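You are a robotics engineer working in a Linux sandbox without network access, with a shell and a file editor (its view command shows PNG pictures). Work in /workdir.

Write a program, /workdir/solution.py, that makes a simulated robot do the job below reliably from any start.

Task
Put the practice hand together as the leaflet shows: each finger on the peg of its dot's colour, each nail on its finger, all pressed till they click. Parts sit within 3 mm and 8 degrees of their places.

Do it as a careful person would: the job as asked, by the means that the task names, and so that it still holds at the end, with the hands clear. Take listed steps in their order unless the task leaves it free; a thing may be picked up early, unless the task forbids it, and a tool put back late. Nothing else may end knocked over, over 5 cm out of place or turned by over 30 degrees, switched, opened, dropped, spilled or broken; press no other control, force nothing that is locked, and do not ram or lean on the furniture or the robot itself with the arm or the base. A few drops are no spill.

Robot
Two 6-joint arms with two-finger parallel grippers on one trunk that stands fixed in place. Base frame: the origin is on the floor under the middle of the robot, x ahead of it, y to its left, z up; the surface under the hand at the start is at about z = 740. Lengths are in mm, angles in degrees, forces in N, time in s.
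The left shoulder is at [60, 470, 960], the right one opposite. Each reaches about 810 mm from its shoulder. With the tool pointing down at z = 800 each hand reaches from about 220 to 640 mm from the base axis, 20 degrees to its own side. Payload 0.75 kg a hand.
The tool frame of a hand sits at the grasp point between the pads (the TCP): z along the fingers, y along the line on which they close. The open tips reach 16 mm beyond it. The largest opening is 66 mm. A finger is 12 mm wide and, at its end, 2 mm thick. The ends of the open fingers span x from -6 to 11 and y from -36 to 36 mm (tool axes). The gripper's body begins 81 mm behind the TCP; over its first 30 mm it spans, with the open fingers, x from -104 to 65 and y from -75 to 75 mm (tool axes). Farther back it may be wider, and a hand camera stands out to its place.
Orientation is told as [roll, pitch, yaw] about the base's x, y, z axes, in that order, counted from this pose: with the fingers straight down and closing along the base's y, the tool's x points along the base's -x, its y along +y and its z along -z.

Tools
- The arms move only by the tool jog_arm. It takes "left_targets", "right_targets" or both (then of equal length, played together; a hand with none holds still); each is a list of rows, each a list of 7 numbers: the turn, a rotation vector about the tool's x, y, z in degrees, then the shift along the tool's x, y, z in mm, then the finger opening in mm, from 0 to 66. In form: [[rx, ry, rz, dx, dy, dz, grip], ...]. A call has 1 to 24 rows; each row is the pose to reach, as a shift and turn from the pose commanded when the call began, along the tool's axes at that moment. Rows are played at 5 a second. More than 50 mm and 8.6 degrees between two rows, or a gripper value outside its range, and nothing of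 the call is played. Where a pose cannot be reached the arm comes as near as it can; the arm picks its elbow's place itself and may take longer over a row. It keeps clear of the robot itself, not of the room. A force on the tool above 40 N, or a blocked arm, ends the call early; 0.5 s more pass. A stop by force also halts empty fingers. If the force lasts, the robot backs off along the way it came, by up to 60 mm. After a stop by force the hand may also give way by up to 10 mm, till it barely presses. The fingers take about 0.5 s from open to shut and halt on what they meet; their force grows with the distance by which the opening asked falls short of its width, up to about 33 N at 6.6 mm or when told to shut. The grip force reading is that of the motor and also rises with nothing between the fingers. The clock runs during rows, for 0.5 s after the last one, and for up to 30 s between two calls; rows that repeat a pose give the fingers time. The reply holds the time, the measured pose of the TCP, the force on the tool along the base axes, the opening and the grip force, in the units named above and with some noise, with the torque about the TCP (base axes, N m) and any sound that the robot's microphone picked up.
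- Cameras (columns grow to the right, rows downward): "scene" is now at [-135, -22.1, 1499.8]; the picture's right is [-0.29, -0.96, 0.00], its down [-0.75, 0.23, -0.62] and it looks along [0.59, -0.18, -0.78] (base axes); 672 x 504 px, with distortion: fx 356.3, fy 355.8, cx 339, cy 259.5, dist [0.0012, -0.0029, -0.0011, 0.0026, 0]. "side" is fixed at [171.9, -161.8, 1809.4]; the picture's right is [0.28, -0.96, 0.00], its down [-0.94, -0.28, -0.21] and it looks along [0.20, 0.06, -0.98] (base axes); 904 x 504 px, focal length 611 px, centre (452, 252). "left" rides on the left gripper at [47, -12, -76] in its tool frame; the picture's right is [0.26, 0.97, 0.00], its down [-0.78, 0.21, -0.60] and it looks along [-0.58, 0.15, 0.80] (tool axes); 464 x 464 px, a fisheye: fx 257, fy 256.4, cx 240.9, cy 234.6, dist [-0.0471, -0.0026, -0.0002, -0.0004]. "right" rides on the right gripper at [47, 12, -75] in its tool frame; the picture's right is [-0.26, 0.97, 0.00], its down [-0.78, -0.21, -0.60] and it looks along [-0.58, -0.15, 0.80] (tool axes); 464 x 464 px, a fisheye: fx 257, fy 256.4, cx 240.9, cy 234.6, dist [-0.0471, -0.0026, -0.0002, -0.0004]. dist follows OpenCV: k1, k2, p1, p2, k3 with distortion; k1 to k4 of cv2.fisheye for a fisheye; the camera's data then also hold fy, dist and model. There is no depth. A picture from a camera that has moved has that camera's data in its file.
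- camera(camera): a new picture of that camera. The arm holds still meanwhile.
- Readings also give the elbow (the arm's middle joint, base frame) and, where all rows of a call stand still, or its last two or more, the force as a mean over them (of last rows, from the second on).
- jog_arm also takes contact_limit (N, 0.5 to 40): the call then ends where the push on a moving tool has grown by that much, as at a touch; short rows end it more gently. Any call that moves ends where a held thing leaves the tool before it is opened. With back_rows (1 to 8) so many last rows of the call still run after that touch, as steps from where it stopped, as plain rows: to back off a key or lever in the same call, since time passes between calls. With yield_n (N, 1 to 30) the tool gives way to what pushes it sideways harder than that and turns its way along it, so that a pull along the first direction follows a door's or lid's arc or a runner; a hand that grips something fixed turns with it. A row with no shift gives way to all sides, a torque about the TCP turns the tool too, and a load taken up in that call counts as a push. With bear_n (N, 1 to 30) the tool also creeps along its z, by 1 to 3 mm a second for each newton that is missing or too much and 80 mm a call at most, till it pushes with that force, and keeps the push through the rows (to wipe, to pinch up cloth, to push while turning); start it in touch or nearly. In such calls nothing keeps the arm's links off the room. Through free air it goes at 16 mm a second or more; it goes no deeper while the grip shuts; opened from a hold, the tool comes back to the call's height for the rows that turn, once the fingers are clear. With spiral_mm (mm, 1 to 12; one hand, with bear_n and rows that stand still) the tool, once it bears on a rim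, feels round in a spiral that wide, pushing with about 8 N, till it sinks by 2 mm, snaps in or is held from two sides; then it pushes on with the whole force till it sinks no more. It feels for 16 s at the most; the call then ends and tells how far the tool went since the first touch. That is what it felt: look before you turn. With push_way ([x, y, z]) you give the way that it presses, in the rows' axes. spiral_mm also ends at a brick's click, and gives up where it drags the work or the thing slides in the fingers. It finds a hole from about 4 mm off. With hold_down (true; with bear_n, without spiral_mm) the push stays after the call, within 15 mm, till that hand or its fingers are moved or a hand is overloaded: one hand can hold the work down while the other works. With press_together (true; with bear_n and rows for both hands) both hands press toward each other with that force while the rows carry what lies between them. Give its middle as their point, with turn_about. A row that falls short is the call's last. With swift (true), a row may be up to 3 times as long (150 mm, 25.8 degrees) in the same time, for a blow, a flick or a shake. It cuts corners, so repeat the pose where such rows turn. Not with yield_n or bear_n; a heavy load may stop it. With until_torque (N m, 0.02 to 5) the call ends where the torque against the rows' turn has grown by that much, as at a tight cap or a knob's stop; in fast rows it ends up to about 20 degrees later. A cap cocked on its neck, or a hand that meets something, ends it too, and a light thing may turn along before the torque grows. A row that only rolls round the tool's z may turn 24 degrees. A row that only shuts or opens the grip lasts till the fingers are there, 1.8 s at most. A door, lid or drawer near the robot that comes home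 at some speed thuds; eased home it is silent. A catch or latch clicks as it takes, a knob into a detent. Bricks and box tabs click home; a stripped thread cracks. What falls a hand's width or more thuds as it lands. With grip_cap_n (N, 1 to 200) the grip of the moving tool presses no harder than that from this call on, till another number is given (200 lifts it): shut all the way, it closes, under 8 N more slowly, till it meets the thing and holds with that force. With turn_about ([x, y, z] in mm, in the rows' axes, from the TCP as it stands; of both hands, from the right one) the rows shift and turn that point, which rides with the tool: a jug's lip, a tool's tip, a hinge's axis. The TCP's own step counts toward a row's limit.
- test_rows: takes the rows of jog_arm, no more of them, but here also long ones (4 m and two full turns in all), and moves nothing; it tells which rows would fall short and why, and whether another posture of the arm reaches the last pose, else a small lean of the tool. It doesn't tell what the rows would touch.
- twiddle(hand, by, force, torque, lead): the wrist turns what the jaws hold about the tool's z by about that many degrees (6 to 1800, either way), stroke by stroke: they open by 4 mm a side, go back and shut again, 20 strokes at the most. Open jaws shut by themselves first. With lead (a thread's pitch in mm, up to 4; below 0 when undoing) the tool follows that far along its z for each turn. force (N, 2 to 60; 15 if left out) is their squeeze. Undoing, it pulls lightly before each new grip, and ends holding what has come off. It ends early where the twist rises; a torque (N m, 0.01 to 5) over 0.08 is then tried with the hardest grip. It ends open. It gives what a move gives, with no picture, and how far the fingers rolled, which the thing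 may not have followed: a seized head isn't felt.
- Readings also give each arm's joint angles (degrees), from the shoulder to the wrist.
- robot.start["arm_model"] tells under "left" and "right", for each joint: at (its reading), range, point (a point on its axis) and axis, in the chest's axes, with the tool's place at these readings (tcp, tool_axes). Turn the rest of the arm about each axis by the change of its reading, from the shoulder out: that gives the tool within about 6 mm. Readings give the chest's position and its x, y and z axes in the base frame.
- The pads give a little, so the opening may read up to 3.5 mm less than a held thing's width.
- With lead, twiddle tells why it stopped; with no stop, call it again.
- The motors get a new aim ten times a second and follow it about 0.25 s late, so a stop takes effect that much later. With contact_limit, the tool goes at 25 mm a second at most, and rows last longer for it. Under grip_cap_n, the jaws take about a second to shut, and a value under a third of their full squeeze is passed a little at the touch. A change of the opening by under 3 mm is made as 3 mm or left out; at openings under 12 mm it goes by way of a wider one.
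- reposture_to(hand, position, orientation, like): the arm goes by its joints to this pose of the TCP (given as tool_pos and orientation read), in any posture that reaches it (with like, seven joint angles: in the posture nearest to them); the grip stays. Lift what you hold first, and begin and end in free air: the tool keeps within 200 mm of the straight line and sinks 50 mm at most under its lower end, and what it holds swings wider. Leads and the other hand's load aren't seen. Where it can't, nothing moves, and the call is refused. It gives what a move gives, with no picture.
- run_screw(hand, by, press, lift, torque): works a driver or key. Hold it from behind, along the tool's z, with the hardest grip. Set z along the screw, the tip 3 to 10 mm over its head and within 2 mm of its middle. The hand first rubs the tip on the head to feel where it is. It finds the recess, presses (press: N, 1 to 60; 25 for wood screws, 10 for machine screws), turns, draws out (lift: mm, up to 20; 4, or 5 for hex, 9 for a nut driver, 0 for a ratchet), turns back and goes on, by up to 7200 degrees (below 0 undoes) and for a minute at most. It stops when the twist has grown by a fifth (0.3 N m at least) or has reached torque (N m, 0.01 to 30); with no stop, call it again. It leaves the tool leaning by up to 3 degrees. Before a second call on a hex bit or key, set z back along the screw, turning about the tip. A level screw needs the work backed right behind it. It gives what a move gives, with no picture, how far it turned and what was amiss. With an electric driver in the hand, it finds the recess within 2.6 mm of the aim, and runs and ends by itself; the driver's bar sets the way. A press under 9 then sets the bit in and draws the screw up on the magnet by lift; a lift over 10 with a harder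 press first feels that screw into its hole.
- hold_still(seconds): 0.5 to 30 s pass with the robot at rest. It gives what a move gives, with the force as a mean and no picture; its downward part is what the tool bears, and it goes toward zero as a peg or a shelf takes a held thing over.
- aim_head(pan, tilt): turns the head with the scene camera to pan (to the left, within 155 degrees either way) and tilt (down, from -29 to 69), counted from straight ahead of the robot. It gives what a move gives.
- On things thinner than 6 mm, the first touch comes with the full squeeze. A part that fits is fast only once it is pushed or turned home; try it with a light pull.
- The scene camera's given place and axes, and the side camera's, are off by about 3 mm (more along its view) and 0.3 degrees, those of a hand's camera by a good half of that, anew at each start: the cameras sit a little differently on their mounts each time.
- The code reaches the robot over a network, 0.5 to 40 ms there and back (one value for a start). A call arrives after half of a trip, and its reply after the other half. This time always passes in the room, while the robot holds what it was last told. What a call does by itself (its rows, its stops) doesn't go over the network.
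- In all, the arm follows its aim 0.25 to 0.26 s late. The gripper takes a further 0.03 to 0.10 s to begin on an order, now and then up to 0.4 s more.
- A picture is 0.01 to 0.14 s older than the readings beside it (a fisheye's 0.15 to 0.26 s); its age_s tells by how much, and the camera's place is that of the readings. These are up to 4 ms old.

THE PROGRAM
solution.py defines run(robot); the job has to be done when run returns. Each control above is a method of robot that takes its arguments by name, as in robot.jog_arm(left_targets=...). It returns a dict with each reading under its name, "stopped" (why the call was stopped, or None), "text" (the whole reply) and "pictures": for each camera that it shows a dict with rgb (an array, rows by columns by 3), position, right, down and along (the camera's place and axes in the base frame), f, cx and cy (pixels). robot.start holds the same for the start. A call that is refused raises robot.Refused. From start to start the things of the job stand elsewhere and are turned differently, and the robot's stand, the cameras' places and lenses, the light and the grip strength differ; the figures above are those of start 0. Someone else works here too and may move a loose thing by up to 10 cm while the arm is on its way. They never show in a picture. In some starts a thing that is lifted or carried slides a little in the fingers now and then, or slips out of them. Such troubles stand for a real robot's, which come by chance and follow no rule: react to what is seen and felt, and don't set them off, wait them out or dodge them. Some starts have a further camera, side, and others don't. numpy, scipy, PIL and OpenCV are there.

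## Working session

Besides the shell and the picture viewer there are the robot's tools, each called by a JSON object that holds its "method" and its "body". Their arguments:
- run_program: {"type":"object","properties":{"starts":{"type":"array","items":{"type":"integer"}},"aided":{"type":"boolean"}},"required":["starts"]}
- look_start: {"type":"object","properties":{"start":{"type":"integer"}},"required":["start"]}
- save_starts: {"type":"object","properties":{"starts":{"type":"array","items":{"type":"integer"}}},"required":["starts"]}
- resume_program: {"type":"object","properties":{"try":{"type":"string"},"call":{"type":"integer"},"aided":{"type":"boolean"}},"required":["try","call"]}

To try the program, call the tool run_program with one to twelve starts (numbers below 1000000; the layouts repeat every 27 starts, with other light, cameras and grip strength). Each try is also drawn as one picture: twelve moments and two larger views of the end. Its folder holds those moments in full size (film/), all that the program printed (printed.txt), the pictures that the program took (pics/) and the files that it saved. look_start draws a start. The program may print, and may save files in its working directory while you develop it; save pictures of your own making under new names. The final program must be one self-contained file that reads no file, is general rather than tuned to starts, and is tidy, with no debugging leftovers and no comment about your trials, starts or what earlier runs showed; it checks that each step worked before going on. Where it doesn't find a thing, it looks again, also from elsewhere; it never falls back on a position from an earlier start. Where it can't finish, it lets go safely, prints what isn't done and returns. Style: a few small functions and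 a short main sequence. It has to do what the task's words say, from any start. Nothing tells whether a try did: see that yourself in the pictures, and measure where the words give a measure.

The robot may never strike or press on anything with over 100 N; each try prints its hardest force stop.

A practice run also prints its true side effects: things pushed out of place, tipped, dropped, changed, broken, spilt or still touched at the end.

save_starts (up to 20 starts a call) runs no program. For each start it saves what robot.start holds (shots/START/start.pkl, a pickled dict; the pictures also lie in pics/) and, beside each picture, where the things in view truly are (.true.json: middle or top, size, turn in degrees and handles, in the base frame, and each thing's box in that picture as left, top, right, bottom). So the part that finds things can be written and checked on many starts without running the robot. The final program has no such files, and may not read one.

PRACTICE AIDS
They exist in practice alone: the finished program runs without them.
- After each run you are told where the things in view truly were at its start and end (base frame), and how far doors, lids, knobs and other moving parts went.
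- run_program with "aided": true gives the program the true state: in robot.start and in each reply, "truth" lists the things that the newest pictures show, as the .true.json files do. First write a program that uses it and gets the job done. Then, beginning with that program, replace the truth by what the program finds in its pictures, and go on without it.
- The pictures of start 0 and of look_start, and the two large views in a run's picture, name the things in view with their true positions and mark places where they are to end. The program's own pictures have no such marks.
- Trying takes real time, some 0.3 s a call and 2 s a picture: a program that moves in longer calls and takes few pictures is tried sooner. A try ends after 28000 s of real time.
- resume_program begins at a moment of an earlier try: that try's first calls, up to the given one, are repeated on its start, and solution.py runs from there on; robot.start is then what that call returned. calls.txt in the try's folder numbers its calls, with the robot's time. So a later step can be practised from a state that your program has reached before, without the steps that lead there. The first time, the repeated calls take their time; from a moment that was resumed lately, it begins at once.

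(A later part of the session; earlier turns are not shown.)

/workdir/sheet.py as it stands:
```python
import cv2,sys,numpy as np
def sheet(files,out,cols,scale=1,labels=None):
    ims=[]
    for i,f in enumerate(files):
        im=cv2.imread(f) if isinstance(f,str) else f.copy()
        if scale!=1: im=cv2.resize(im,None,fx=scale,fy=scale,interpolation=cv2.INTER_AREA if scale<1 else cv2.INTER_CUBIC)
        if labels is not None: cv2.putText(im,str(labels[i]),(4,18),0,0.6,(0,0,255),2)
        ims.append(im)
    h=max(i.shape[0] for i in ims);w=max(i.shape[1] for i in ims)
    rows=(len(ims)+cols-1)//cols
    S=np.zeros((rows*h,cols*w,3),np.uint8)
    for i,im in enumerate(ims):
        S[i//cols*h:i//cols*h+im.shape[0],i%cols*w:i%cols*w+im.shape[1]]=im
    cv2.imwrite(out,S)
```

```bash
cd /workdir && cat f_job.py dev.py x8.py lg.sh ov.py t5.py
```

```text
# ---------------------------------------------------------- taking the parts

def grip_at(along, height, turn=0, pitch=0, roll=0):
    """The tool's pose in a part's frame, the tips of the jaws at a given place."""
    return twist(along, 0, height, rz=turn) @ twist(ry=pitch) @ twist(rx=roll) @ twist(PAD_X, 0, TIP_Z) @ DOWN


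FINGER_GRIP, NAIL_GRIP = grip_at(-28, 4), grip_at(-1, -1.5)


def middle_of(name, pose):
    return pose @ twist(-FINGERS[name][0] / 2)


def has_dot(view, name, pose):
    return view.shows(FINGERS[name][5], place(pose, (-11.7, 0, 17.1)))


def locate_finger(bench, name):
    """Look at the loose fingers from close by, the likeliest first, till the right dot shows."""
    length = FINGERS[name][0]

    def unlikeliness(patch):
        known = name in bench.last_seen and norm(patch[0][:2, 3] - bench.last_seen[name][:2, 3]) < 30
        return -1 if known else abs(patch[1] - length - 5)

    for spot, _ in sorted(bench.loose, key=unlikeliness):
        arm = bench.use(bench.right if norm(spot[:2, 3] - bench.right.shoulder[:2]) < 680 else bench.left)
        arm.grip = 66
        bench.travel(arm, bench.lookout(arm, spot[:3, 3]))
        view = arm.look()
        for (middle, _), turn in itertools.product(skin_patches(flatten(view)), (0, 180)):
            if norm(middle[:2, 3] - spot[:2, 3]) < 120:
                guess = middle @ twist(rz=turn) @ twist(length / 2)
                pose, share = view.fit(SHAPES[name], guess, (6, 6, 2, .3, .3, 8), (8, 6, 4, 2, 2))
                if share > .7 and has_dot(view, name, pose):
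                    bench.last_seen[name] = middle_of(name, pose)
                    return level(pose)
    raise Trouble("the %s finger is not to be seen" % name)


def take_hold(arm, pose, grip, widths, lifts):
    """Go down the last bit, shut the jaws on a part and lift it gently."""
    arm.creep(pose @ grip, .7)
    arm.open(0)
    if not widths[0] < arm.width < widths[1]:
        raise Trouble("the jaws missed the part")
    arm.hold, start = inv(arm.pose) @ pose, arm.pose
    for height in lifts:
        arm.move(twist(z=height) @ start, .4, .2)


def pick_finger(bench, arm, name, pose, grip, opening):
    arm.grip = opening
    bench.travel(arm, arm.drawn_in(pose @ grip @ twist(z=-45)))
    for back in (35, 18):
        arm.move(pose @ grip @ twist(z=-back), last=.3)
        view = arm.look()
        pose, share = view.fit(SHAPES[name], view.search(SHAPES[name], pose, 6, (-4, 0, 4)), (5, 5, 3, .3, .3, 5))
        if share < .6:
            raise Trouble("the %s finger is not where it was" % name)
        pose = level(pose)
    take_hold(arm, pose, grip, (10, 23), (10,))


def ready_for_fitting(bench, pose, but, stretch=585, margin=0):
    """Whether the right hand can take a finger that lies so by its root, from straight above."""
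    tool = pose @ FINGER_GRIP
    return (bench.right.stretch(tool) < stretch and bench.fits(tool, 30, but, margin)
            and bench.right.reaches(tool, stretch))


def plan_relay(bench, name, pose):
    """An arm, its grip on an awkward finger before and after shutting, its opening and a better spot."""
    length, here = FINGERS[name][0], middle_of(name, pose)
    body = at_height(np.array(list(itertools.product(np.linspace(0, -length, 6), (-9, 9)))), 5)
    spots = [twist(x, y, TABLE, rz=turn) for x in range(260, 540, 30) for y in range(-210, 130, 30)
             for turn in range(-120, 150, 30)]
    spots = [spot for spot in spots if bench.right.stretch(spot @ FINGER_GRIP) < 565
             and bench.free(place(spot, body), here, 18) and bench.fits(spot @ FINGER_GRIP, 30, here, 12)]
    spots.sort(key=lambda spot: norm(untwist(inv(pose) @ spot) * (1, 1, 0, 0, 0, .5)))
    ways = itertools.product((length * -.45, -15, 22 - length), (0, 180), (0, 15, -15, 30, -30, -42),
                             (0, 8, -8, 16, -16), (0, 15, -15, 30, -30))
    for along, turn, pitch, roll, skew in sorted(ways, key=lambda w: abs(w[2]) / 25 + abs(w[3]) / 8 + abs(w[4]) / 15
                                                 + abs(w[0] / length + .45) * 2):
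        opening = 30 + abs(skew) / 4
        height = 3 + (5 * abs(pitch) + 13 * abs(roll)) / 60
        grip, shut = grip_at(along, height, turn + skew, pitch, roll), grip_at(along, height, turn, pitch, roll)
        for arm in (bench.right, bench.left):
            if arm.stretch(pose @ grip) < 585 and bench.fits(pose @ grip, opening, here) and arm.reaches(pose @ grip):
                for spot in spots:
                    if (arm.stretch(spot @ shut) < 580 and bench.fits(spot @ shut, opening, here, 6)
                            and arm.reaches(spot @ shut) and bench.right.reaches(spot @ FINGER_GRIP)):
                        return arm, grip, shut, opening, spot
    raise Trouble("the %s finger lies out of reach" % name)


def relay(bench, name, pose):
    """Lay a finger down where the right hand can take it well."""
    arm, grip, shut, opening, spot = plan_relay(bench, name, pose)
    pick_finger(bench, bench.use(arm), name, pose, grip, opening)
    bench.travel(arm, twist(z=25) @ spot @ shut)
    arm.move(twist(z=6) @ spot @ shut, last=.5)
    arm.move(spot @ shut, .4, .2)
    arm.hold = None
    arm.open(30)
    arm.move(arm.pose @ twist(z=-30), 1, .5)
    bench.last_seen[name] = middle_of(name, spot)
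    bench.loose = [patch for patch in bench.loose if norm(patch[0][:2, 3] - middle_of(name, pose)[:2, 3]) > 30]
    bench.loose.append((middle_of(name, spot), FINGERS[name][0] + 5))


def fetch_finger(bench, name):
    for _ in range(3):
        pose = locate_finger(bench, name)
        if ready_for_fitting(bench, pose, middle_of(name, pose)):
            return pick_finger(bench, bench.use(bench.right), name, pose, FINGER_GRIP, 30)
        relay(bench, name, pose)
    raise Trouble("the %s finger does not come to lie well" % name)


def fetch_nail(bench, name):
    if bench.holder is None:
        raise Trouble("the nail holder is not to be seen")
    arm, top = bench.use(bench.right), (-6, 0, 4)
    post = min(POSTS, key=lambda post: bench.overview.colours(place(bench.holder @ post, top))[name])
    shape, holder = holder_shape(post, name), bench.holder
    arm.grip = 28
    bench.travel(arm, arm.drawn_in(twist(z=45) @ holder @ post @ NAIL_GRIP))
    for height, span in ((35, 16), (18, 0), (9, 0)):
        arm.move(twist(z=height) @ holder @ post @ NAIL_GRIP, last=.3)
        view = arm.look()
        holder = view.search(shape, holder, span, (-4, 0, 4), 2) if span else holder
        holder, share = view.fit(shape, holder, (5, 5, 4, .3, .3, 3))
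        if share < .6 or not view.shows(name, place(holder @ post, top)):
            raise Trouble("the %s nail is not where it was" % name)
        holder = level(holder)
    take_hold(arm, view.fit(SHAPES[name], holder @ post, (1, 1, .3, .3, .3, 2))[0], NAIL_GRIP, (8, 22), (4, 9, 16))


# --------------------------------------------------------- fitting the parts

def find_seat(bench, view, name, span=0):
    """Where a part belongs, from a close view of the hand."""
    hand, base = bench.hand(), bench.base
    if span:
        base = view.fit(hand, view.search(hand, base, span, (-3, 0, 3), 2), (5, 5, 4, .3, .3, 3), (8, 6, 4, 3))[0]
    base, share = view.fit(hand, level(base), (2, 2, 2, .2, .2, .6))
    if share < .6:
        raise Trouble("the base is not where it was")
    bench.base = base
    return base @ SEATS[name]


def find_in_hand(arm, view, name):
    """Correct where the part is in the jaws, and note that it blocks the view."""
    pose, share = view.fit(SHAPES[name], arm.pose @ arm.hold, (3, .7, 1.5, 1.5, 3, 1), (10, 6, 4, 3, 2, 2))
    if share < .55:
        raise Trouble("the part is not where it was in the jaws")
    arm.hold = inv(arm.pose) @ pose
    view.hiding += moved(SHAPES[name], pose, 3)


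def lower_into_place(bench, name):
    """Bring the held part over its seat by sight, then lower it till it sits there."""
    arm, seat = bench.right, bench.base @ SEATS[name]
    low = 6.5 if name in FINGERS else 9
    bench.travel(arm, arm.drawn_in(twist(z=28) @ seat @ inv(arm.hold)))
    for count in range(9):
        view = arm.look()
        find_in_hand(arm, view, name)
        seat = find_seat(bench, view, name, 0 if count else 14)
        miss = untwist(inv(seat) @ arm.pose @ arm.hold)
        if count >= 2 and norm(miss[:2]) < .8 and abs(miss[5]) < .8:
            for height in (4.5, 2.5, 1):
                arm.move(twist(z=height) @ seat @ inv(arm.hold), .3, .15)
            arm.press([6])
            if (inv(seat) @ arm.pose @ arm.hold)[2, 3] < 2.4:
                return seat
        arm.creep(twist(z=low if count else low + 4) @ seat @ inv(arm.hold), .4 if count else 1)
    raise Trouble("the part does not go into its seat")


def let_go(arm, name):
    arm.hold = None
    arm.open(arm.width + 4.5)
    arm.move(twist(z=20 if name in FINGERS else 12) @ arm.pose, .6, .3)


def press_home(arm, name, seat):
    """Press on a part with the tips of the shut jaws."""
    tool = seat @ (grip_at(-14.5, 17.5) if name in FINGERS else grip_at(-1, 4))
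    arm.open(0)
    arm.creep(twist(z=3) @ tool, .8)
    arm.move(tool, .3, .15)
    arm.press(range(8, 50, 6))
    arm.move(twist(z=8) @ arm.pose, .6, .3)


def check_in_place(bench, name):
    arm = bench.right
    arm.grip = 50
    arm.move(arm.drawn_in(bench.base @ SEATS[name] @ grip_at(-25, 40)))
    view = arm.look()
    hiding = view.hiding
    view.hiding = hiding + moved(SHAPES[name], bench.base @ SEATS[name], 3)
    seat = find_seat(bench, view, name, 4)
    view.hiding = hiding
    pose, share = view.fit(SHAPES[name], seat, (2, 2, 1, 1, 1, 3))
    miss = untwist(inv(seat) @ pose)
    return share > .55 and norm(miss[:3]) < 2.5 and norm(miss[3:]) < 6


def assemble(bench, name):
    arm = bench.right
    for attempt in range(3):
        try:
            if attempt or name in FINGERS or len(bench.mounted) == 5:
                bench.survey()
            if arm.hold is None:
                (fetch_finger if name in FINGERS else fetch_nail)(bench, name)
            clicks = arm.clicks
            seat = lower_into_place(bench, name)
            let_go(arm, name)
            if arm.clicks == clicks:
                press_home(arm, name, seat)
            if check_in_place(bench, name) and arm.clicks > clicks:
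                bench.mounted.append(name)
                return True
            return False
        except Trouble as trouble:
            print("%s: %s" % (name, trouble))
            for each in (bench.right, bench.left):
                each.move(each.drawn_in(twist(z=30) @ each.pose), 1, .5)
    return False


def run(robot):
    bench = Bench(robot)
    for name in SHAPES:
        if not assemble(bench, name):
            print("not done:", name)
            break
    bench.park(bench.right)


import pickle, time, sys, traceback
np.set_printoptions(precision=2, suppress=True, linewidth=200)
LOG = []; STATE = dict(bench=None, calls=0, t0=time.time())
def overlay(view, items, s=2):
    im = cv2.resize(np.clip(view.image, 0, 255).astype(np.uint8)[..., ::-1], None, fx=s, fy=s, interpolation=cv2.INTER_CUBIC)
    for pixels in items:
        for u in pixels:
            cv2.circle(im, tuple(int(v) for v in ((u + .5) * s - .5) * 16), 12, (0, 255, 255), -1, cv2.LINE_AA, 4)
    return np.ascontiguousarray(im[::-1, ::-1]) if view.fisheye else im
def log(*a):
    print(*a, file=STATE['file']); STATE['file'].flush()
def shape_name(shape):
    return 'base' if shape[0] is BASE[0] else next((n for n, s in SHAPES.items() if s is shape), 'other')
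_fit = View.fit
def fit(self, shape, guess, doubt, reaches=(6, 4, 3, 2, 2)):
    pose, share = _fit(self, shape, guess, doubt, reaches)
    who = sys._getframe(1).f_code.co_name
    if not hasattr(self, 'number'):
        self.number = len(LOG); self.marks = []
        LOG.append(dict(tag=who, view={k: v for k, v in self.__dict__.items() if k not in ('hiding', 'marks', 'image')}, fits=[], mounted=list(STATE['bench'].mounted) if STATE['bench'] else [], tool=getattr(self, 'tool', None)))
        LOG[-1]['view']['image'] = self.image.astype(np.float16)
    e = LOG[self.number]
    e['fits'].append((who, shape_name(shape), guess, pose, share))
    px = self.outline(shape, pose)[1]
    if share > .3: self.marks.append(px)
    cv2.imwrite(f"ov_{self.number:03d}_{e['tag']}.jpg", overlay(self, self.marks))
    log(f'   [{self.number}] {who} {shape_name(shape)} {share:.2f} n{len(px)}', untwist(inv(guess) @ pose))
    return pose, share
View.fit = fit
_look = Arm.look
def look(self):
    v = _look(self); v.tool = (self.name, self.pose, self.width, self.q, self.offset, self.mount); return v
Arm.look = look
_play = Arm.play
def play(self, aims, rest=1, **o):
    ok = _play(self, aims, rest, **o)
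    who = sys._getframe(1).f_code.co_name
    extra = [l for l in self.reply['text'].split('\n') if not l.startswith(('left_', 'right_', 'chest', 'head', 'clock', 'right joints', 'left joints', 'stops so')) and l.strip() and 'picture' not in l]
    if who == 'press' or extra or not ok:
        rel = untwist(inv(STATE['seat']) @ self.pose @ self.hold)[[0, 1, 2, 5]] if self.hold is not None and 'seat' in STATE and who == 'press' else untwist(inv(STATE['seat']) @ self.pose @ twist(PAD_X, 0, TIP_Z))[:3] if who == 'press' else self.pose[:3, 3]
        log('      ', who, rel, 'F', self.force, 'w', self.width, [e[:90] for e in extra] or '')
    return ok
Arm.play = play
_find_seat = find_seat
def find_seat(*a):
    STATE['seat'] = r = _find_seat(*a); A = STATE['bench'].right
    if A.hold is not None: log('      miss', untwist(inv(r) @ A.pose @ A.hold))
    return r
def traced(f):
    def g(*a, **k):
        names = [x for x in a if isinstance(x, str)] + [x.name for x in a if isinstance(x, Arm)]
        b = STATE['bench']
        log(f.__name__, *names, 'call', STATE['calls'], 'clock', b and max(b.right.reply['clock'], b.left.reply['clock']), 'real', round(time.time() - STATE['t0']))
        if f.__name__ == 'assemble' and not STATE.get('resumed'): checkpoint(a[1])
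        r = f(*a, **k)
        if f.__name__ == 'lower_into_place':
            STATE['seat'] = r; A = b.right; log('   lowered', untwist(inv(r) @ A.pose @ A.hold), 'F', A.force, 'hold', untwist(A.hold @ DOWN), 'stretch', round(A.stretch(A.pose)))
        if f.__name__ == 'plan_relay': log('   plan', r[0].name, untwist(r[1] @ DOWN), r[3], untwist(r[4]))
        if f.__name__ == 'locate_finger': log('   at', untwist(r))
        if f.__name__ == 'take_hold': log('   width', a[0].width, 'off', untwist(a[0].hold @ a[2]))
        if f.__name__ == 'check_in_place':
            log('   ->', r, [(t['name'], t['centre'], t['yaw'], t['tilt']) for t in STATE.get('truth', []) if a[1] in t['name'] or 'base' in t['name']])
        return r
    g.__name__ = f.__name__
    return g
def checkpoint(name):
    b = STATE['bench']
    d = {k: v for k, v in b.__dict__.items() if k not in ('robot', 'right', 'left', 'overview')}
    arms = {n: {k: v for k, v in getattr(b, n).__dict__.items() if k not in ('robot', 'reply')} for n in ('right', 'left')}
    pickle.dump((d, arms, STATE['calls']), open(f'state_{name}.pkl', 'wb'))
def revive(robot, path):
    d, arms, STATE['calls'] = pickle.load(open(path, 'rb'))
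    b = Bench.__new__(Bench); b.__dict__.update(d); b.robot = robot
    for n, s in arms.items():
        A = Arm.__new__(Arm); A.__dict__.update(s); A.robot = robot; A.reply = dict(clock=0); setattr(b, n, A)
    STATE['bench'] = b
    return b
for _n in 'locate_finger take_hold pick_finger plan_relay relay fetch_finger fetch_nail lower_into_place let_go press_home check_in_place assemble'.split():
    if _n in globals(): globals()[_n] = traced(globals()[_n])
Bench.calibrate = traced(Bench.calibrate)
_init = Bench.__init__
def init(self, robot):
    _init(self, robot); STATE['bench'] = self
Bench.__init__ = init
class Counting:
    def __init__(self, robot): self._r = robot; self.start = robot.start; self.Refused = robot.Refused
    def __getattr__(self, k):
        f = getattr(self._r, k)
        def g(**kw):
            STATE['calls'] += 1; r = f(**kw)
            if r.get('truth'): STATE['truth'] = r['truth']
            return r
        return g
_run = run
def run(robot):
    STATE['file'] = open('log.txt', 'w')
    try:
        (main if 'main' in globals() else _run)(Counting(robot))
    except BaseException:
        log(traceback.format_exc()); raise
    finally:
        pickle.dump(LOG, open('log.pkl', 'wb'))
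def main(robot):
    bench = Bench(robot)
    for name in SHAPES:
        if not assemble(bench, name):
            print("not done:", name)
            break
        if name in ('little', 'purple'):
            A = bench.right; A.grip = 66
            for spot in [twist(-90, 0, 45), twist(-80, 40, 50, rz=-40), twist(-80, -40, 50, rz=35), twist(-30, 80, 50, rz=-70), twist(-50, -70, 60, rz=85), twist(-100, 0, 80, ry=-20), twist(-60, 0, 90, ry=20), twist(-30, 40, 70, rz=20)]:
                bench.travel(A, A.drawn_in(bench.base @ spot @ twist(z=TIP_Z) @ DOWN)); A.look().fit(bench.hand(), bench.base, (2, 2, 2, .3, .3, 1))
    bench.park(bench.right)
#!/bin/bash
# usage: lg.sh rundir from-part [to-part]
awk -v a="assemble $2 " -v b="assemble ${3:-zzz} " 'index($0,a)==1{p=1} index($0,b)==1{p=0} p' $1/log.txt | cut -c1-${W:-150}
import sys,glob
from sheet import sheet
f=sorted(glob.glob(sys.argv[1]+'/ov_*.jpg'))
if len(sys.argv)>2: f=[x for x in f if eval(sys.argv[2],dict(i=int(x.split('ov_')[1][:3]),t=x.split('ov_')[1][4:-4]))]
cols=int(sys.argv[3]) if len(sys.argv)>3 else 4
sheet(f,'view/a.png',cols,min(1,1800/cols/928),[x.split('ov_')[1][:-4] for x in f])
from solution import *
import pickle,glob,sys,time
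from sheet import sheet
def load(e):
    v=View.__new__(View); v.__dict__.update(e['view']); v.image=v.image.astype(np.float32)
    v.hiding=[Piece([p['corners']],p['colour'],p['layer']) for p in v.hiding]; return v
if __name__=='__main__':
  ims=[];maps=[]
  for d in sorted(glob.glob('runs/023_*')):
    for e in pickle.load(open(d+'/log.pkl','rb')):
        v=load(e)
        if e['tag'][:2]=='f_':
            n=e['tag'][2:];c=v.pixels(place(e['poses'][0],(-FINGERS[n][0]/2,0,8))).astype(int)
            im=cv2.getRectSubPix(np.clip(v.image,0,255).astype(np.uint8),(120,120),tuple(c.astype(float)))[::-1,::-1,::-1]
            ims.append(cv2.resize(im,None,fx=1.5,fy=1.5,interpolation=cv2.INTER_CUBIC))
        if e['tag']=='scene': maps.append(np.clip(flatten(v)[::-1,::-1,::-1],0,255).astype(np.uint8))
  sheet(ims,'view/b.png',10);sheet(maps,'view/a.png',3,.87)
  a,b=cv2.imread('view/a.png'),cv2.imread('view/b.png');cv2.imwrite('view/a.png',np.vstack([a[:,:1800],b]))
```

```bash
cd /workdir && ./lg.sh runs/025_start0 white | head -80; ls runs/025_start0 | head -100
```

```text
assemble white call 405 clock 767.4 real 606
   [77] survey base 0.94 n253 [ 0.38  1.37 -0.    0.02  0.02 -0.12]
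fetch_nail white call 408 clock 772.5 real 611
   [78] fetch_nail other 0.98 n245 [-0.27  0.72 -0.03 -0.22 -0.05 -0.86]
   [79] fetch_nail other 0.94 n243 [ 0.01  0.11  0.01 -0.23 -0.08  0.  ]
   [80] fetch_nail other 0.92 n243 [-0.5   0.21 -0.77 -0.3  -0.04 -0.04]
   [80] fetch_nail white 0.68 n56 [-0.33 -0.04 -0.06 -0.    0.01 -1.14]
take_hold right call 415 clock 783.4 real 620
   width 14.8 off [ 0.08 -0.73  0.06  0.06  0.2  -0.01]
lower_into_place white call 421 clock 795.8 real 629
   [81] find_in_hand white 0.60 n36 [ 0.68  0.14  0.66 -0.12 -1.85 -0.16]
   [81] find_seat base 0.82 n384 [ 0.16 -0.69 -0.24  0.22 -0.07  0.34]
   [81] find_seat base 0.81 n383 [-0.   -0.02  0.01  0.21 -0.05 -0.  ]
      miss [ 5.55  2.33 32.43 -0.63 -2.65 -0.67]
   [82] find_in_hand white 0.81 n36 [-0.31  0.25  0.83 -0.03 -1.43 -0.13]
   [82] find_seat base 0.82 n349 [-0.1   0.46 -0.11  0.08 -0.01  0.03]
      miss [-0.5   0.29 13.92  0.05 -1.37  0.15]
   [83] find_in_hand white 0.94 n36 [-0.18  0.18  0.83  0.03 -0.51  0.  ]
   [83] find_seat base 0.83 n351 [ 0.1  -0.23  0.15  0.12 -0.09  0.02]
      miss [-0.14 -0.02 10.39 -0.15 -0.52 -0.15]
       press [0.3  1.34 5.94 0.02] F [-6.6 -5.3 25.9] w 14.8 
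       press [1.86 2.35 6.27 0.11] F [-0.7 -0.3  6.9] w 14.8 
   [84] find_in_hand white 0.92 n37 [-0.39  0.32  1.54 -0.13 -1.63 -0.16]
   [84] find_seat base 0.84 n343 [-0.08 -0.06 -0.19  0.11 -0.04 -0.01]
      miss [-0.51  0.5  10.71 -0.19 -1.69 -0.3 ]
       press [ 0.81  0.04  4.13 -0.01] F [-9.5 -9.2 33.5] w 14.8 
       press [ 0.73 -0.07  4.51 -0.01] F [-3.8 -2.5 12.7] w 14.8 
   [85] find_in_hand white 0.92 n36 [ 0.28 -0.28 -0.56  0.01  2.41  0.2 ]
   [85] find_seat base 0.85 n351 [-0.11 -0.05  0.04  0.08 -0.03 -0.03]
      miss [ 0.13 -0.69  7.31 -0.02  2.24  0.13]
       press [ 0.93 -0.05  3.49 -0.1 ] F [-4.3 -2.7 29.9] w 14.8 
       press [ 0.93 -0.15  3.79 -0.1 ] F [-4.3 -2.4  9.3] w 14.8 
   [86] find_in_hand white 0.97 n36 [-0.1   0.07  0.14 -0.16  1.21 -0.  ]
   [86] find_seat base 0.83 n344 [ 0.2   0.08  0.08  0.18 -0.03  0.06]
      miss [0.64 1.3  8.82 0.05 1.04 0.04]
   [87] find_in_hand white 0.97 n36 [-0.01 -0.04  0.02 -0.12  0.47 -0.02]
   [87] find_seat base 0.82 n356 [ 0.02  0.16 -0.27  0.07 -0.05 -0.05]
      miss [-0.14 -0.52  9.04 -0.12  0.52 -0.34]
       press [0.59 0.12 4.05 0.04] F [-5.  -5.7 34.1] w 14.8 
       press [ 0.4  -0.02  4.25  0.14] F [-4.2 -3.6  7.7] w 14.8 
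       move [ 371.53 -191.42  781.43] F [-2.1 -2.   7.9] w 14.8 ['heard: pop']
   [88] find_in_hand white 0.86 n36 [-0.03  0.    0.05 -0.04  0.3  -0.04]
   [88] find_seat base 0.81 n354 [ 0.03  0.08 -0.08  0.22  0.    0.05]
      miss [-0.32 -0.82  4.02 -0.49  0.43 -0.04]
       move [ 371.44 -191.13  785.11] F [ 2.4  2.8 -2.2] w 14.8 ['heard: snap']
   [89] find_in_hand white 0.86 n36 [-0.19  0.11  0.24  0.01  0.91  0.1 ]
   [89] find_seat base 0.79 n351 [ 0.1   0.21  0.26  0.01 -0.06 -0.04]
      miss [ 0.88  0.67 10.05  0.48  0.78  0.21]
   [90] survey base 0.92 n253 [ 0.45  1.39 -0.    0.02  0.02 -0.09]
lower_into_place white call 493 clock 926.4 real 767
   [91] find_in_hand white 0.81 n36 [ 0.05  0.11  0.42 -0.04  0.43  0.01]
   [91] find_seat base 0.78 n377 [ 0.31 -0.31 -0.3   0.03 -0.05  0.37]
   [91] find_seat base 0.79 n377 [ 0.    0.03 -0.02  0.01 -0.04 -0.  ]
      miss [ 1.46  1.33 25.03 -0.44  0.75 -0.38]
   [92] find_in_hand white 0.92 n36 [-0.08 -0.07 -0.1   0.07 -0.18  0.02]
   [92] find_seat base 0.79 n359 [-0.18  0.09 -0.3  -0.01  0.01 -0.03]
      miss [-1.51 -1.86 12.19 -0.33  0.    0.03]
   [93] find_in_hand white 0.94 n36 [-0.08  0.05  0.04 -0.1   0.32 -0.03]
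   [93] find_seat base 0.78 n347 [ 0.21  0.24  0.11 -0.02 -0.    0.03]
      miss [-0.82  0.27  8.96  0.07  0.47 -0.23]
   [94] find_in_hand white 0.94 n36 [ 0.07  0.04 -0.18  0.03 -0.09  0.08]
   [94] find_seat base 0.80 n344 [-0.38  0.3   0.03  0.08  0.   -0.01]
      miss [ 0.66  1.26  9.17  0.33 -0.02  0.07]
   [95] find_in_hand white 0.97 n36 [-0.24 -0.03  0.65 -0.02  0.26 -0.04]
   [95] find_seat base 0.76 n348 [ 0.05 -0.16 -0.06  0.03  0.01 -0.03]
      miss [-0.42  0.52  9.99  0.15  0.33  0.06]
       press [ 1.7   2.26  6.88 -0.04] F [-3.6 -2.6 27.1] w 14.8 
       press [1.92 2.39 7.07 0.06] F [-1.5 -1.   7.3] w 14.8 
   [96] find_in_hand white 0.89 n36 [-0.26  0.17  0.91 -0.01 -0.46  0.07]
   [96] find_seat base 0.77 n357 [ 1.31  0.4   0.94  0.08 -0.2   0.08]
      miss [-0.93 -1.26  8.58 -0.22 -0.15  0.13]
   [97] find_in_hand white 0.92 n36 [-0.16  0.06  0.51  0.11 -0.21 -0.02]
   [97] find_seat base 0.77 n361 [-0.98 -0.49 -0.9   0.01 -0.01 -0.1 ]
      miss [ 0.4  -0.39  8.41 -0.04 -0.25  0.22]
       press [ 1.67  2.87  6.18 -0.08] F [-5.3 -4.4 36.5] w 14.5 
       press [ 1.68  2.75  6.48 -0.08] F [-2.5 -0.8 12.7] w 14.5 
   [98] find_in_hand white 0.89 n36 [-0.01 -0.14  1.09 -0.06 -0.79  0.1 ]
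   [98] find_seat base 0.78 n360 [-0.25 -0.37 -0.1   0.02  0.01 -0.  ]
      miss [-0.14 -0.38  9.9  -0.34 -0.77  0.03]
       move [ 372.24 -190.77  781.59] F [-0.6 -2.   3.4] w 14.5 ['stopped in row 9 (right hand): the force on the tool passed its limit at 40 N (the r
calls.txt
film
film.png
log.pkl
log.txt
ov_000___init__.jpg
ov_001___init__.jpg
ov_002_survey.jpg
ov_003_calibrate.jpg
ov_004_calibrate.jpg
ov_005_calibrate.jpg
ov_006_calibrate.jpg
ov_007_locate_finger.jpg
ov_008_pick_finger.jpg
ov_009_pick_finger.jpg
ov_010_calibrate.jpg
ov_011_calibrate.jpg
ov_012_calibrate.jpg
ov_013_calibrate.jpg
ov_014_locate_finger.jpg
ov_015_pick_finger.jpg
ov_016_pick_finger.jpg
ov_017_find_in_hand.jpg
ov_018_find_in_hand.jpg
ov_019_find_in_hand.jpg
ov_020_find_in_hand.jpg
ov_021_find_seat.jpg
ov_022_survey.jpg
ov_023_locate_finger.jpg
ov_024_pick_finger.jpg
ov_025_pick_finger.jpg
ov_026_locate_finger.jpg
ov_027_pick_finger.jpg
ov_028_pick_finger.jpg
ov_029_find_in_hand.jpg
ov_030_find_in_hand.jpg
ov_031_find_in_hand.jpg
ov_032_find_seat.jpg
ov_033_survey.jpg
ov_034_locate_finger.jpg
ov_035_pick_finger.jpg
ov_036_pick_finger.jpg
ov_037_locate_finger.jpg
ov_038_pick_finger.jpg
ov_039_pick_finger.jpg
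ov_040_find_in_hand.jpg
ov_041_find_in_hand.jpg
ov_042_find_in_hand.jpg
ov_043_find_seat.jpg
ov_044_survey.jpg
ov_045_locate_finger.jpg
ov_046_pick_finger.jpg
ov_047_pick_finger.jpg
ov_048_locate_finger.jpg
ov_049_pick_finger.jpg
ov_050_pick_finger.jpg
ov_051_find_in_hand.jpg
ov_052_find_in_hand.jpg
ov_053_find_in_hand.jpg
ov_054_find_seat.jpg
ov_055_survey.jpg
ov_056_locate_finger.jpg
ov_057_pick_finger.jpg
ov_058_pick_finger.jpg
ov_059_locate_finger.jpg
ov_060_pick_finger.jpg
ov_061_pick_finger.jpg
ov_062_find_in_hand.jpg
ov_063_find_in_hand.jpg
ov_064_find_in_hand.jpg
ov_065_find_in_hand.jpg
ov_066_find_in_hand.jpg
ov_067_find_in_hand.jpg
ov_068_find_seat.jpg
ov_069_main.jpg
ov_070_main.jpg
ov_071_main.jpg
ov_072_main.jpg
ov_073_main.jpg
ov_074_main.jpg
ov_075_main.jpg
ov_076_main.jpg
ov_077_survey.jpg
ov_078_fetch_nail.jpg
ov_079_fetch_nail.jpg
ov_080_fetch_nail.jpg
ov_081_find_in_hand.jpg
ov_082_find_in_hand.jpg
ov_083_find_in_hand.jpg
ov_084_find_in_hand.jpg
ov_085_find_in_hand.jpg
ov_086_find_in_hand.jpg
ov_087_find_in_hand.jpg
ov_088_find_in_hand.jpg
ov_089_find_in_hand.jpg
ov_090_survey.jpg
ov_091_find_in_hand.jpg
ov_092_find_in_hand.jpg
ov_093_find_in_hand.jpg
ov_094_find_in_hand.jpg
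```

```bash
cd /workdir && ./lg.sh runs/025_start5 white | head -60; ./lg.sh runs/025_start47 index | head -60
```

```text
assemble white call 371 clock 686.3 real 545
   [73] survey base 0.87 n202 [-0.28  1.34  0.   -0.01 -0.01 -0.17]
fetch_nail white call 374 clock 691.0 real 549
   [74] fetch_nail other 0.85 n278 [ 0.04 -0.34  2.07 -0.16 -0.17 -1.07]
   [75] fetch_nail other 0.76 n248 [-1.16  0.57  1.76  0.04 -0.05  0.  ]
   [76] fetch_nail other 0.72 n247 [-0.34  0.02  0.2   0.01 -0.12 -0.03]
   [76] fetch_nail white 0.51 n57 [ 1.22  0.4  -0.03  0.    0.01  0.57]
take_hold right call 381 clock 701.4 real 555
   [77] survey base 0.87 n202 [-0.29 -0.65  0.   -0.01 -0.01 -0.17]
fetch_nail white call 392 clock 721.6 real 566
   [78] fetch_nail other 0.84 n260 [-0.27  0.47  2.61  0.2  -0.13 -1.  ]
   [79] fetch_nail other 0.78 n250 [-0.82  0.14  1.02  0.03 -0.13  0.04]
   [80] fetch_nail other 0.72 n246 [-0.31  0.61  0.49 -0.05 -0.03 -0.07]
   [80] fetch_nail white 0.47 n58 [ 1.36  0.02 -0.01  0.    0.01  0.62]
take_hold right call 399 clock 732.1 real 572
       open [ 466.89 -629.52  790.01] F [-1.5  0.8  0.2] w 8.1 ['stopped in row 1 (right hand): the force on the tool passed its limit at 40 N (the re
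   width 0.0 off [-0.5   1.09  2.1   0.01 -0.11  0.03]
lower_into_place white call 407 clock 747.1 real 580
   [81] find_in_hand white 0.07 n28 [ 1.57 -0.4   0.3   0.05  0.28  0.18]
   [82] survey base 0.87 n202 [-0.32 -2.63  0.01 -0.01 -0.01 -0.17]
lower_into_place white call 415 clock 762.3 real 590
   [83] find_in_hand white 0.29 n34 [-1.47  1.65 -0.31 -0.05 -0.18 -0.38]
assemble index call 78 clock 134.7 real 104
   [17] survey base 0.99 n168 [-0.08 -2.2   0.    0.    0.01  0.23]
fetch_finger index call 81 clock 139.8 real 108
locate_finger index call 81 clock 139.8 real 108
   [18] locate_finger index 0.99 n80 [ 1.06  1.04  1.64 -0.01  0.05 -0.37]
   at [410.84  47.84 741.64   0.     0.   155.19]
relay index call 84 clock 147.6 real 112
plan_relay index call 84 clock 147.6 real 112
   plan left [-30.9   0.   19.3   0.    0.    0. ] 30.0 [350.  30. 740.   0.   0.  90.]
calibrate left call 86 clock 154.1 real 116
   [19] calibrate base 0.83 n251 [  3.62 -12.61  -9.5    1.33   1.47  -1.4 ]
   [20] calibrate base 0.85 n206 [-0.11  1.48  0.38  0.09  0.28 -0.1 ]
   [21] calibrate base 0.80 n176 [ 0.63 -1.74 -0.73 -0.38  0.17 -0.42]
   [22] calibrate base 0.84 n214 [ 0.1  -1.02 -0.06 -0.23  0.53  0.02]
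pick_finger index left call 95 clock 166.9 real 125
   [23] pick_finger index 0.58 n143 [-0.26 -0.82  0.5   0.01  0.02 -0.8 ]
   [24] survey base 0.99 n168 [-0.05 -2.21  0.    0.    0.01  0.22]
fetch_finger index call 104 clock 186.5 real 137
locate_finger index call 104 clock 186.5 real 137
   [25] locate_finger index 1.00 n79 [ 1.09  1.76  2.05 -0.01  0.07  1.44]
   at [410.65  47.71 742.05   0.     0.   154.88]
relay index call 107 clock 194.2 real 141
plan_relay index call 107 clock 194.2 real 141
   plan left [-30.9   0.   19.3   0.    0.    0. ] 30.0 [350.  30. 740.   0.   0.  90.]
pick_finger index left call 109 clock 200.7 real 146
   [26] pick_finger index 0.59 n146 [-0.57 -1.26  0.75  0.01  0.02 -0.71]
   [27] survey base 0.99 n168 [-0.07 -2.21  0.    0.    0.01  0.22]
fetch_finger index call 119 clock 222.3 real 160
locate_finger index call 119 clock 222.3 real 160
   [28] locate_finger index 0.97 n78 [ 1.31  1.83  1.6  -0.01  0.05  1.72]
   at [410.42  47.75 741.6    0.     0.   155.15]
relay index call 122 clock 230.0 real 164
plan_relay index call 122 clock 230.0 real 164
   plan left [-30.9   0.   19.3   0.    0.    0. ] 30.0 [350.  30. 740.   0.   0.  90.]
pick_finger index left call 124 clock 236.5 real 168
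   [29] pick_finger index 0.59 n144 [-0.7  -1.04  0.71  0.    0.01 -0.84]
```

```bash
cd /workdir && python3 ov.py runs/025_start0 'i in (80,81,83,85,87,88)' 3
```

```text
(no output)
```

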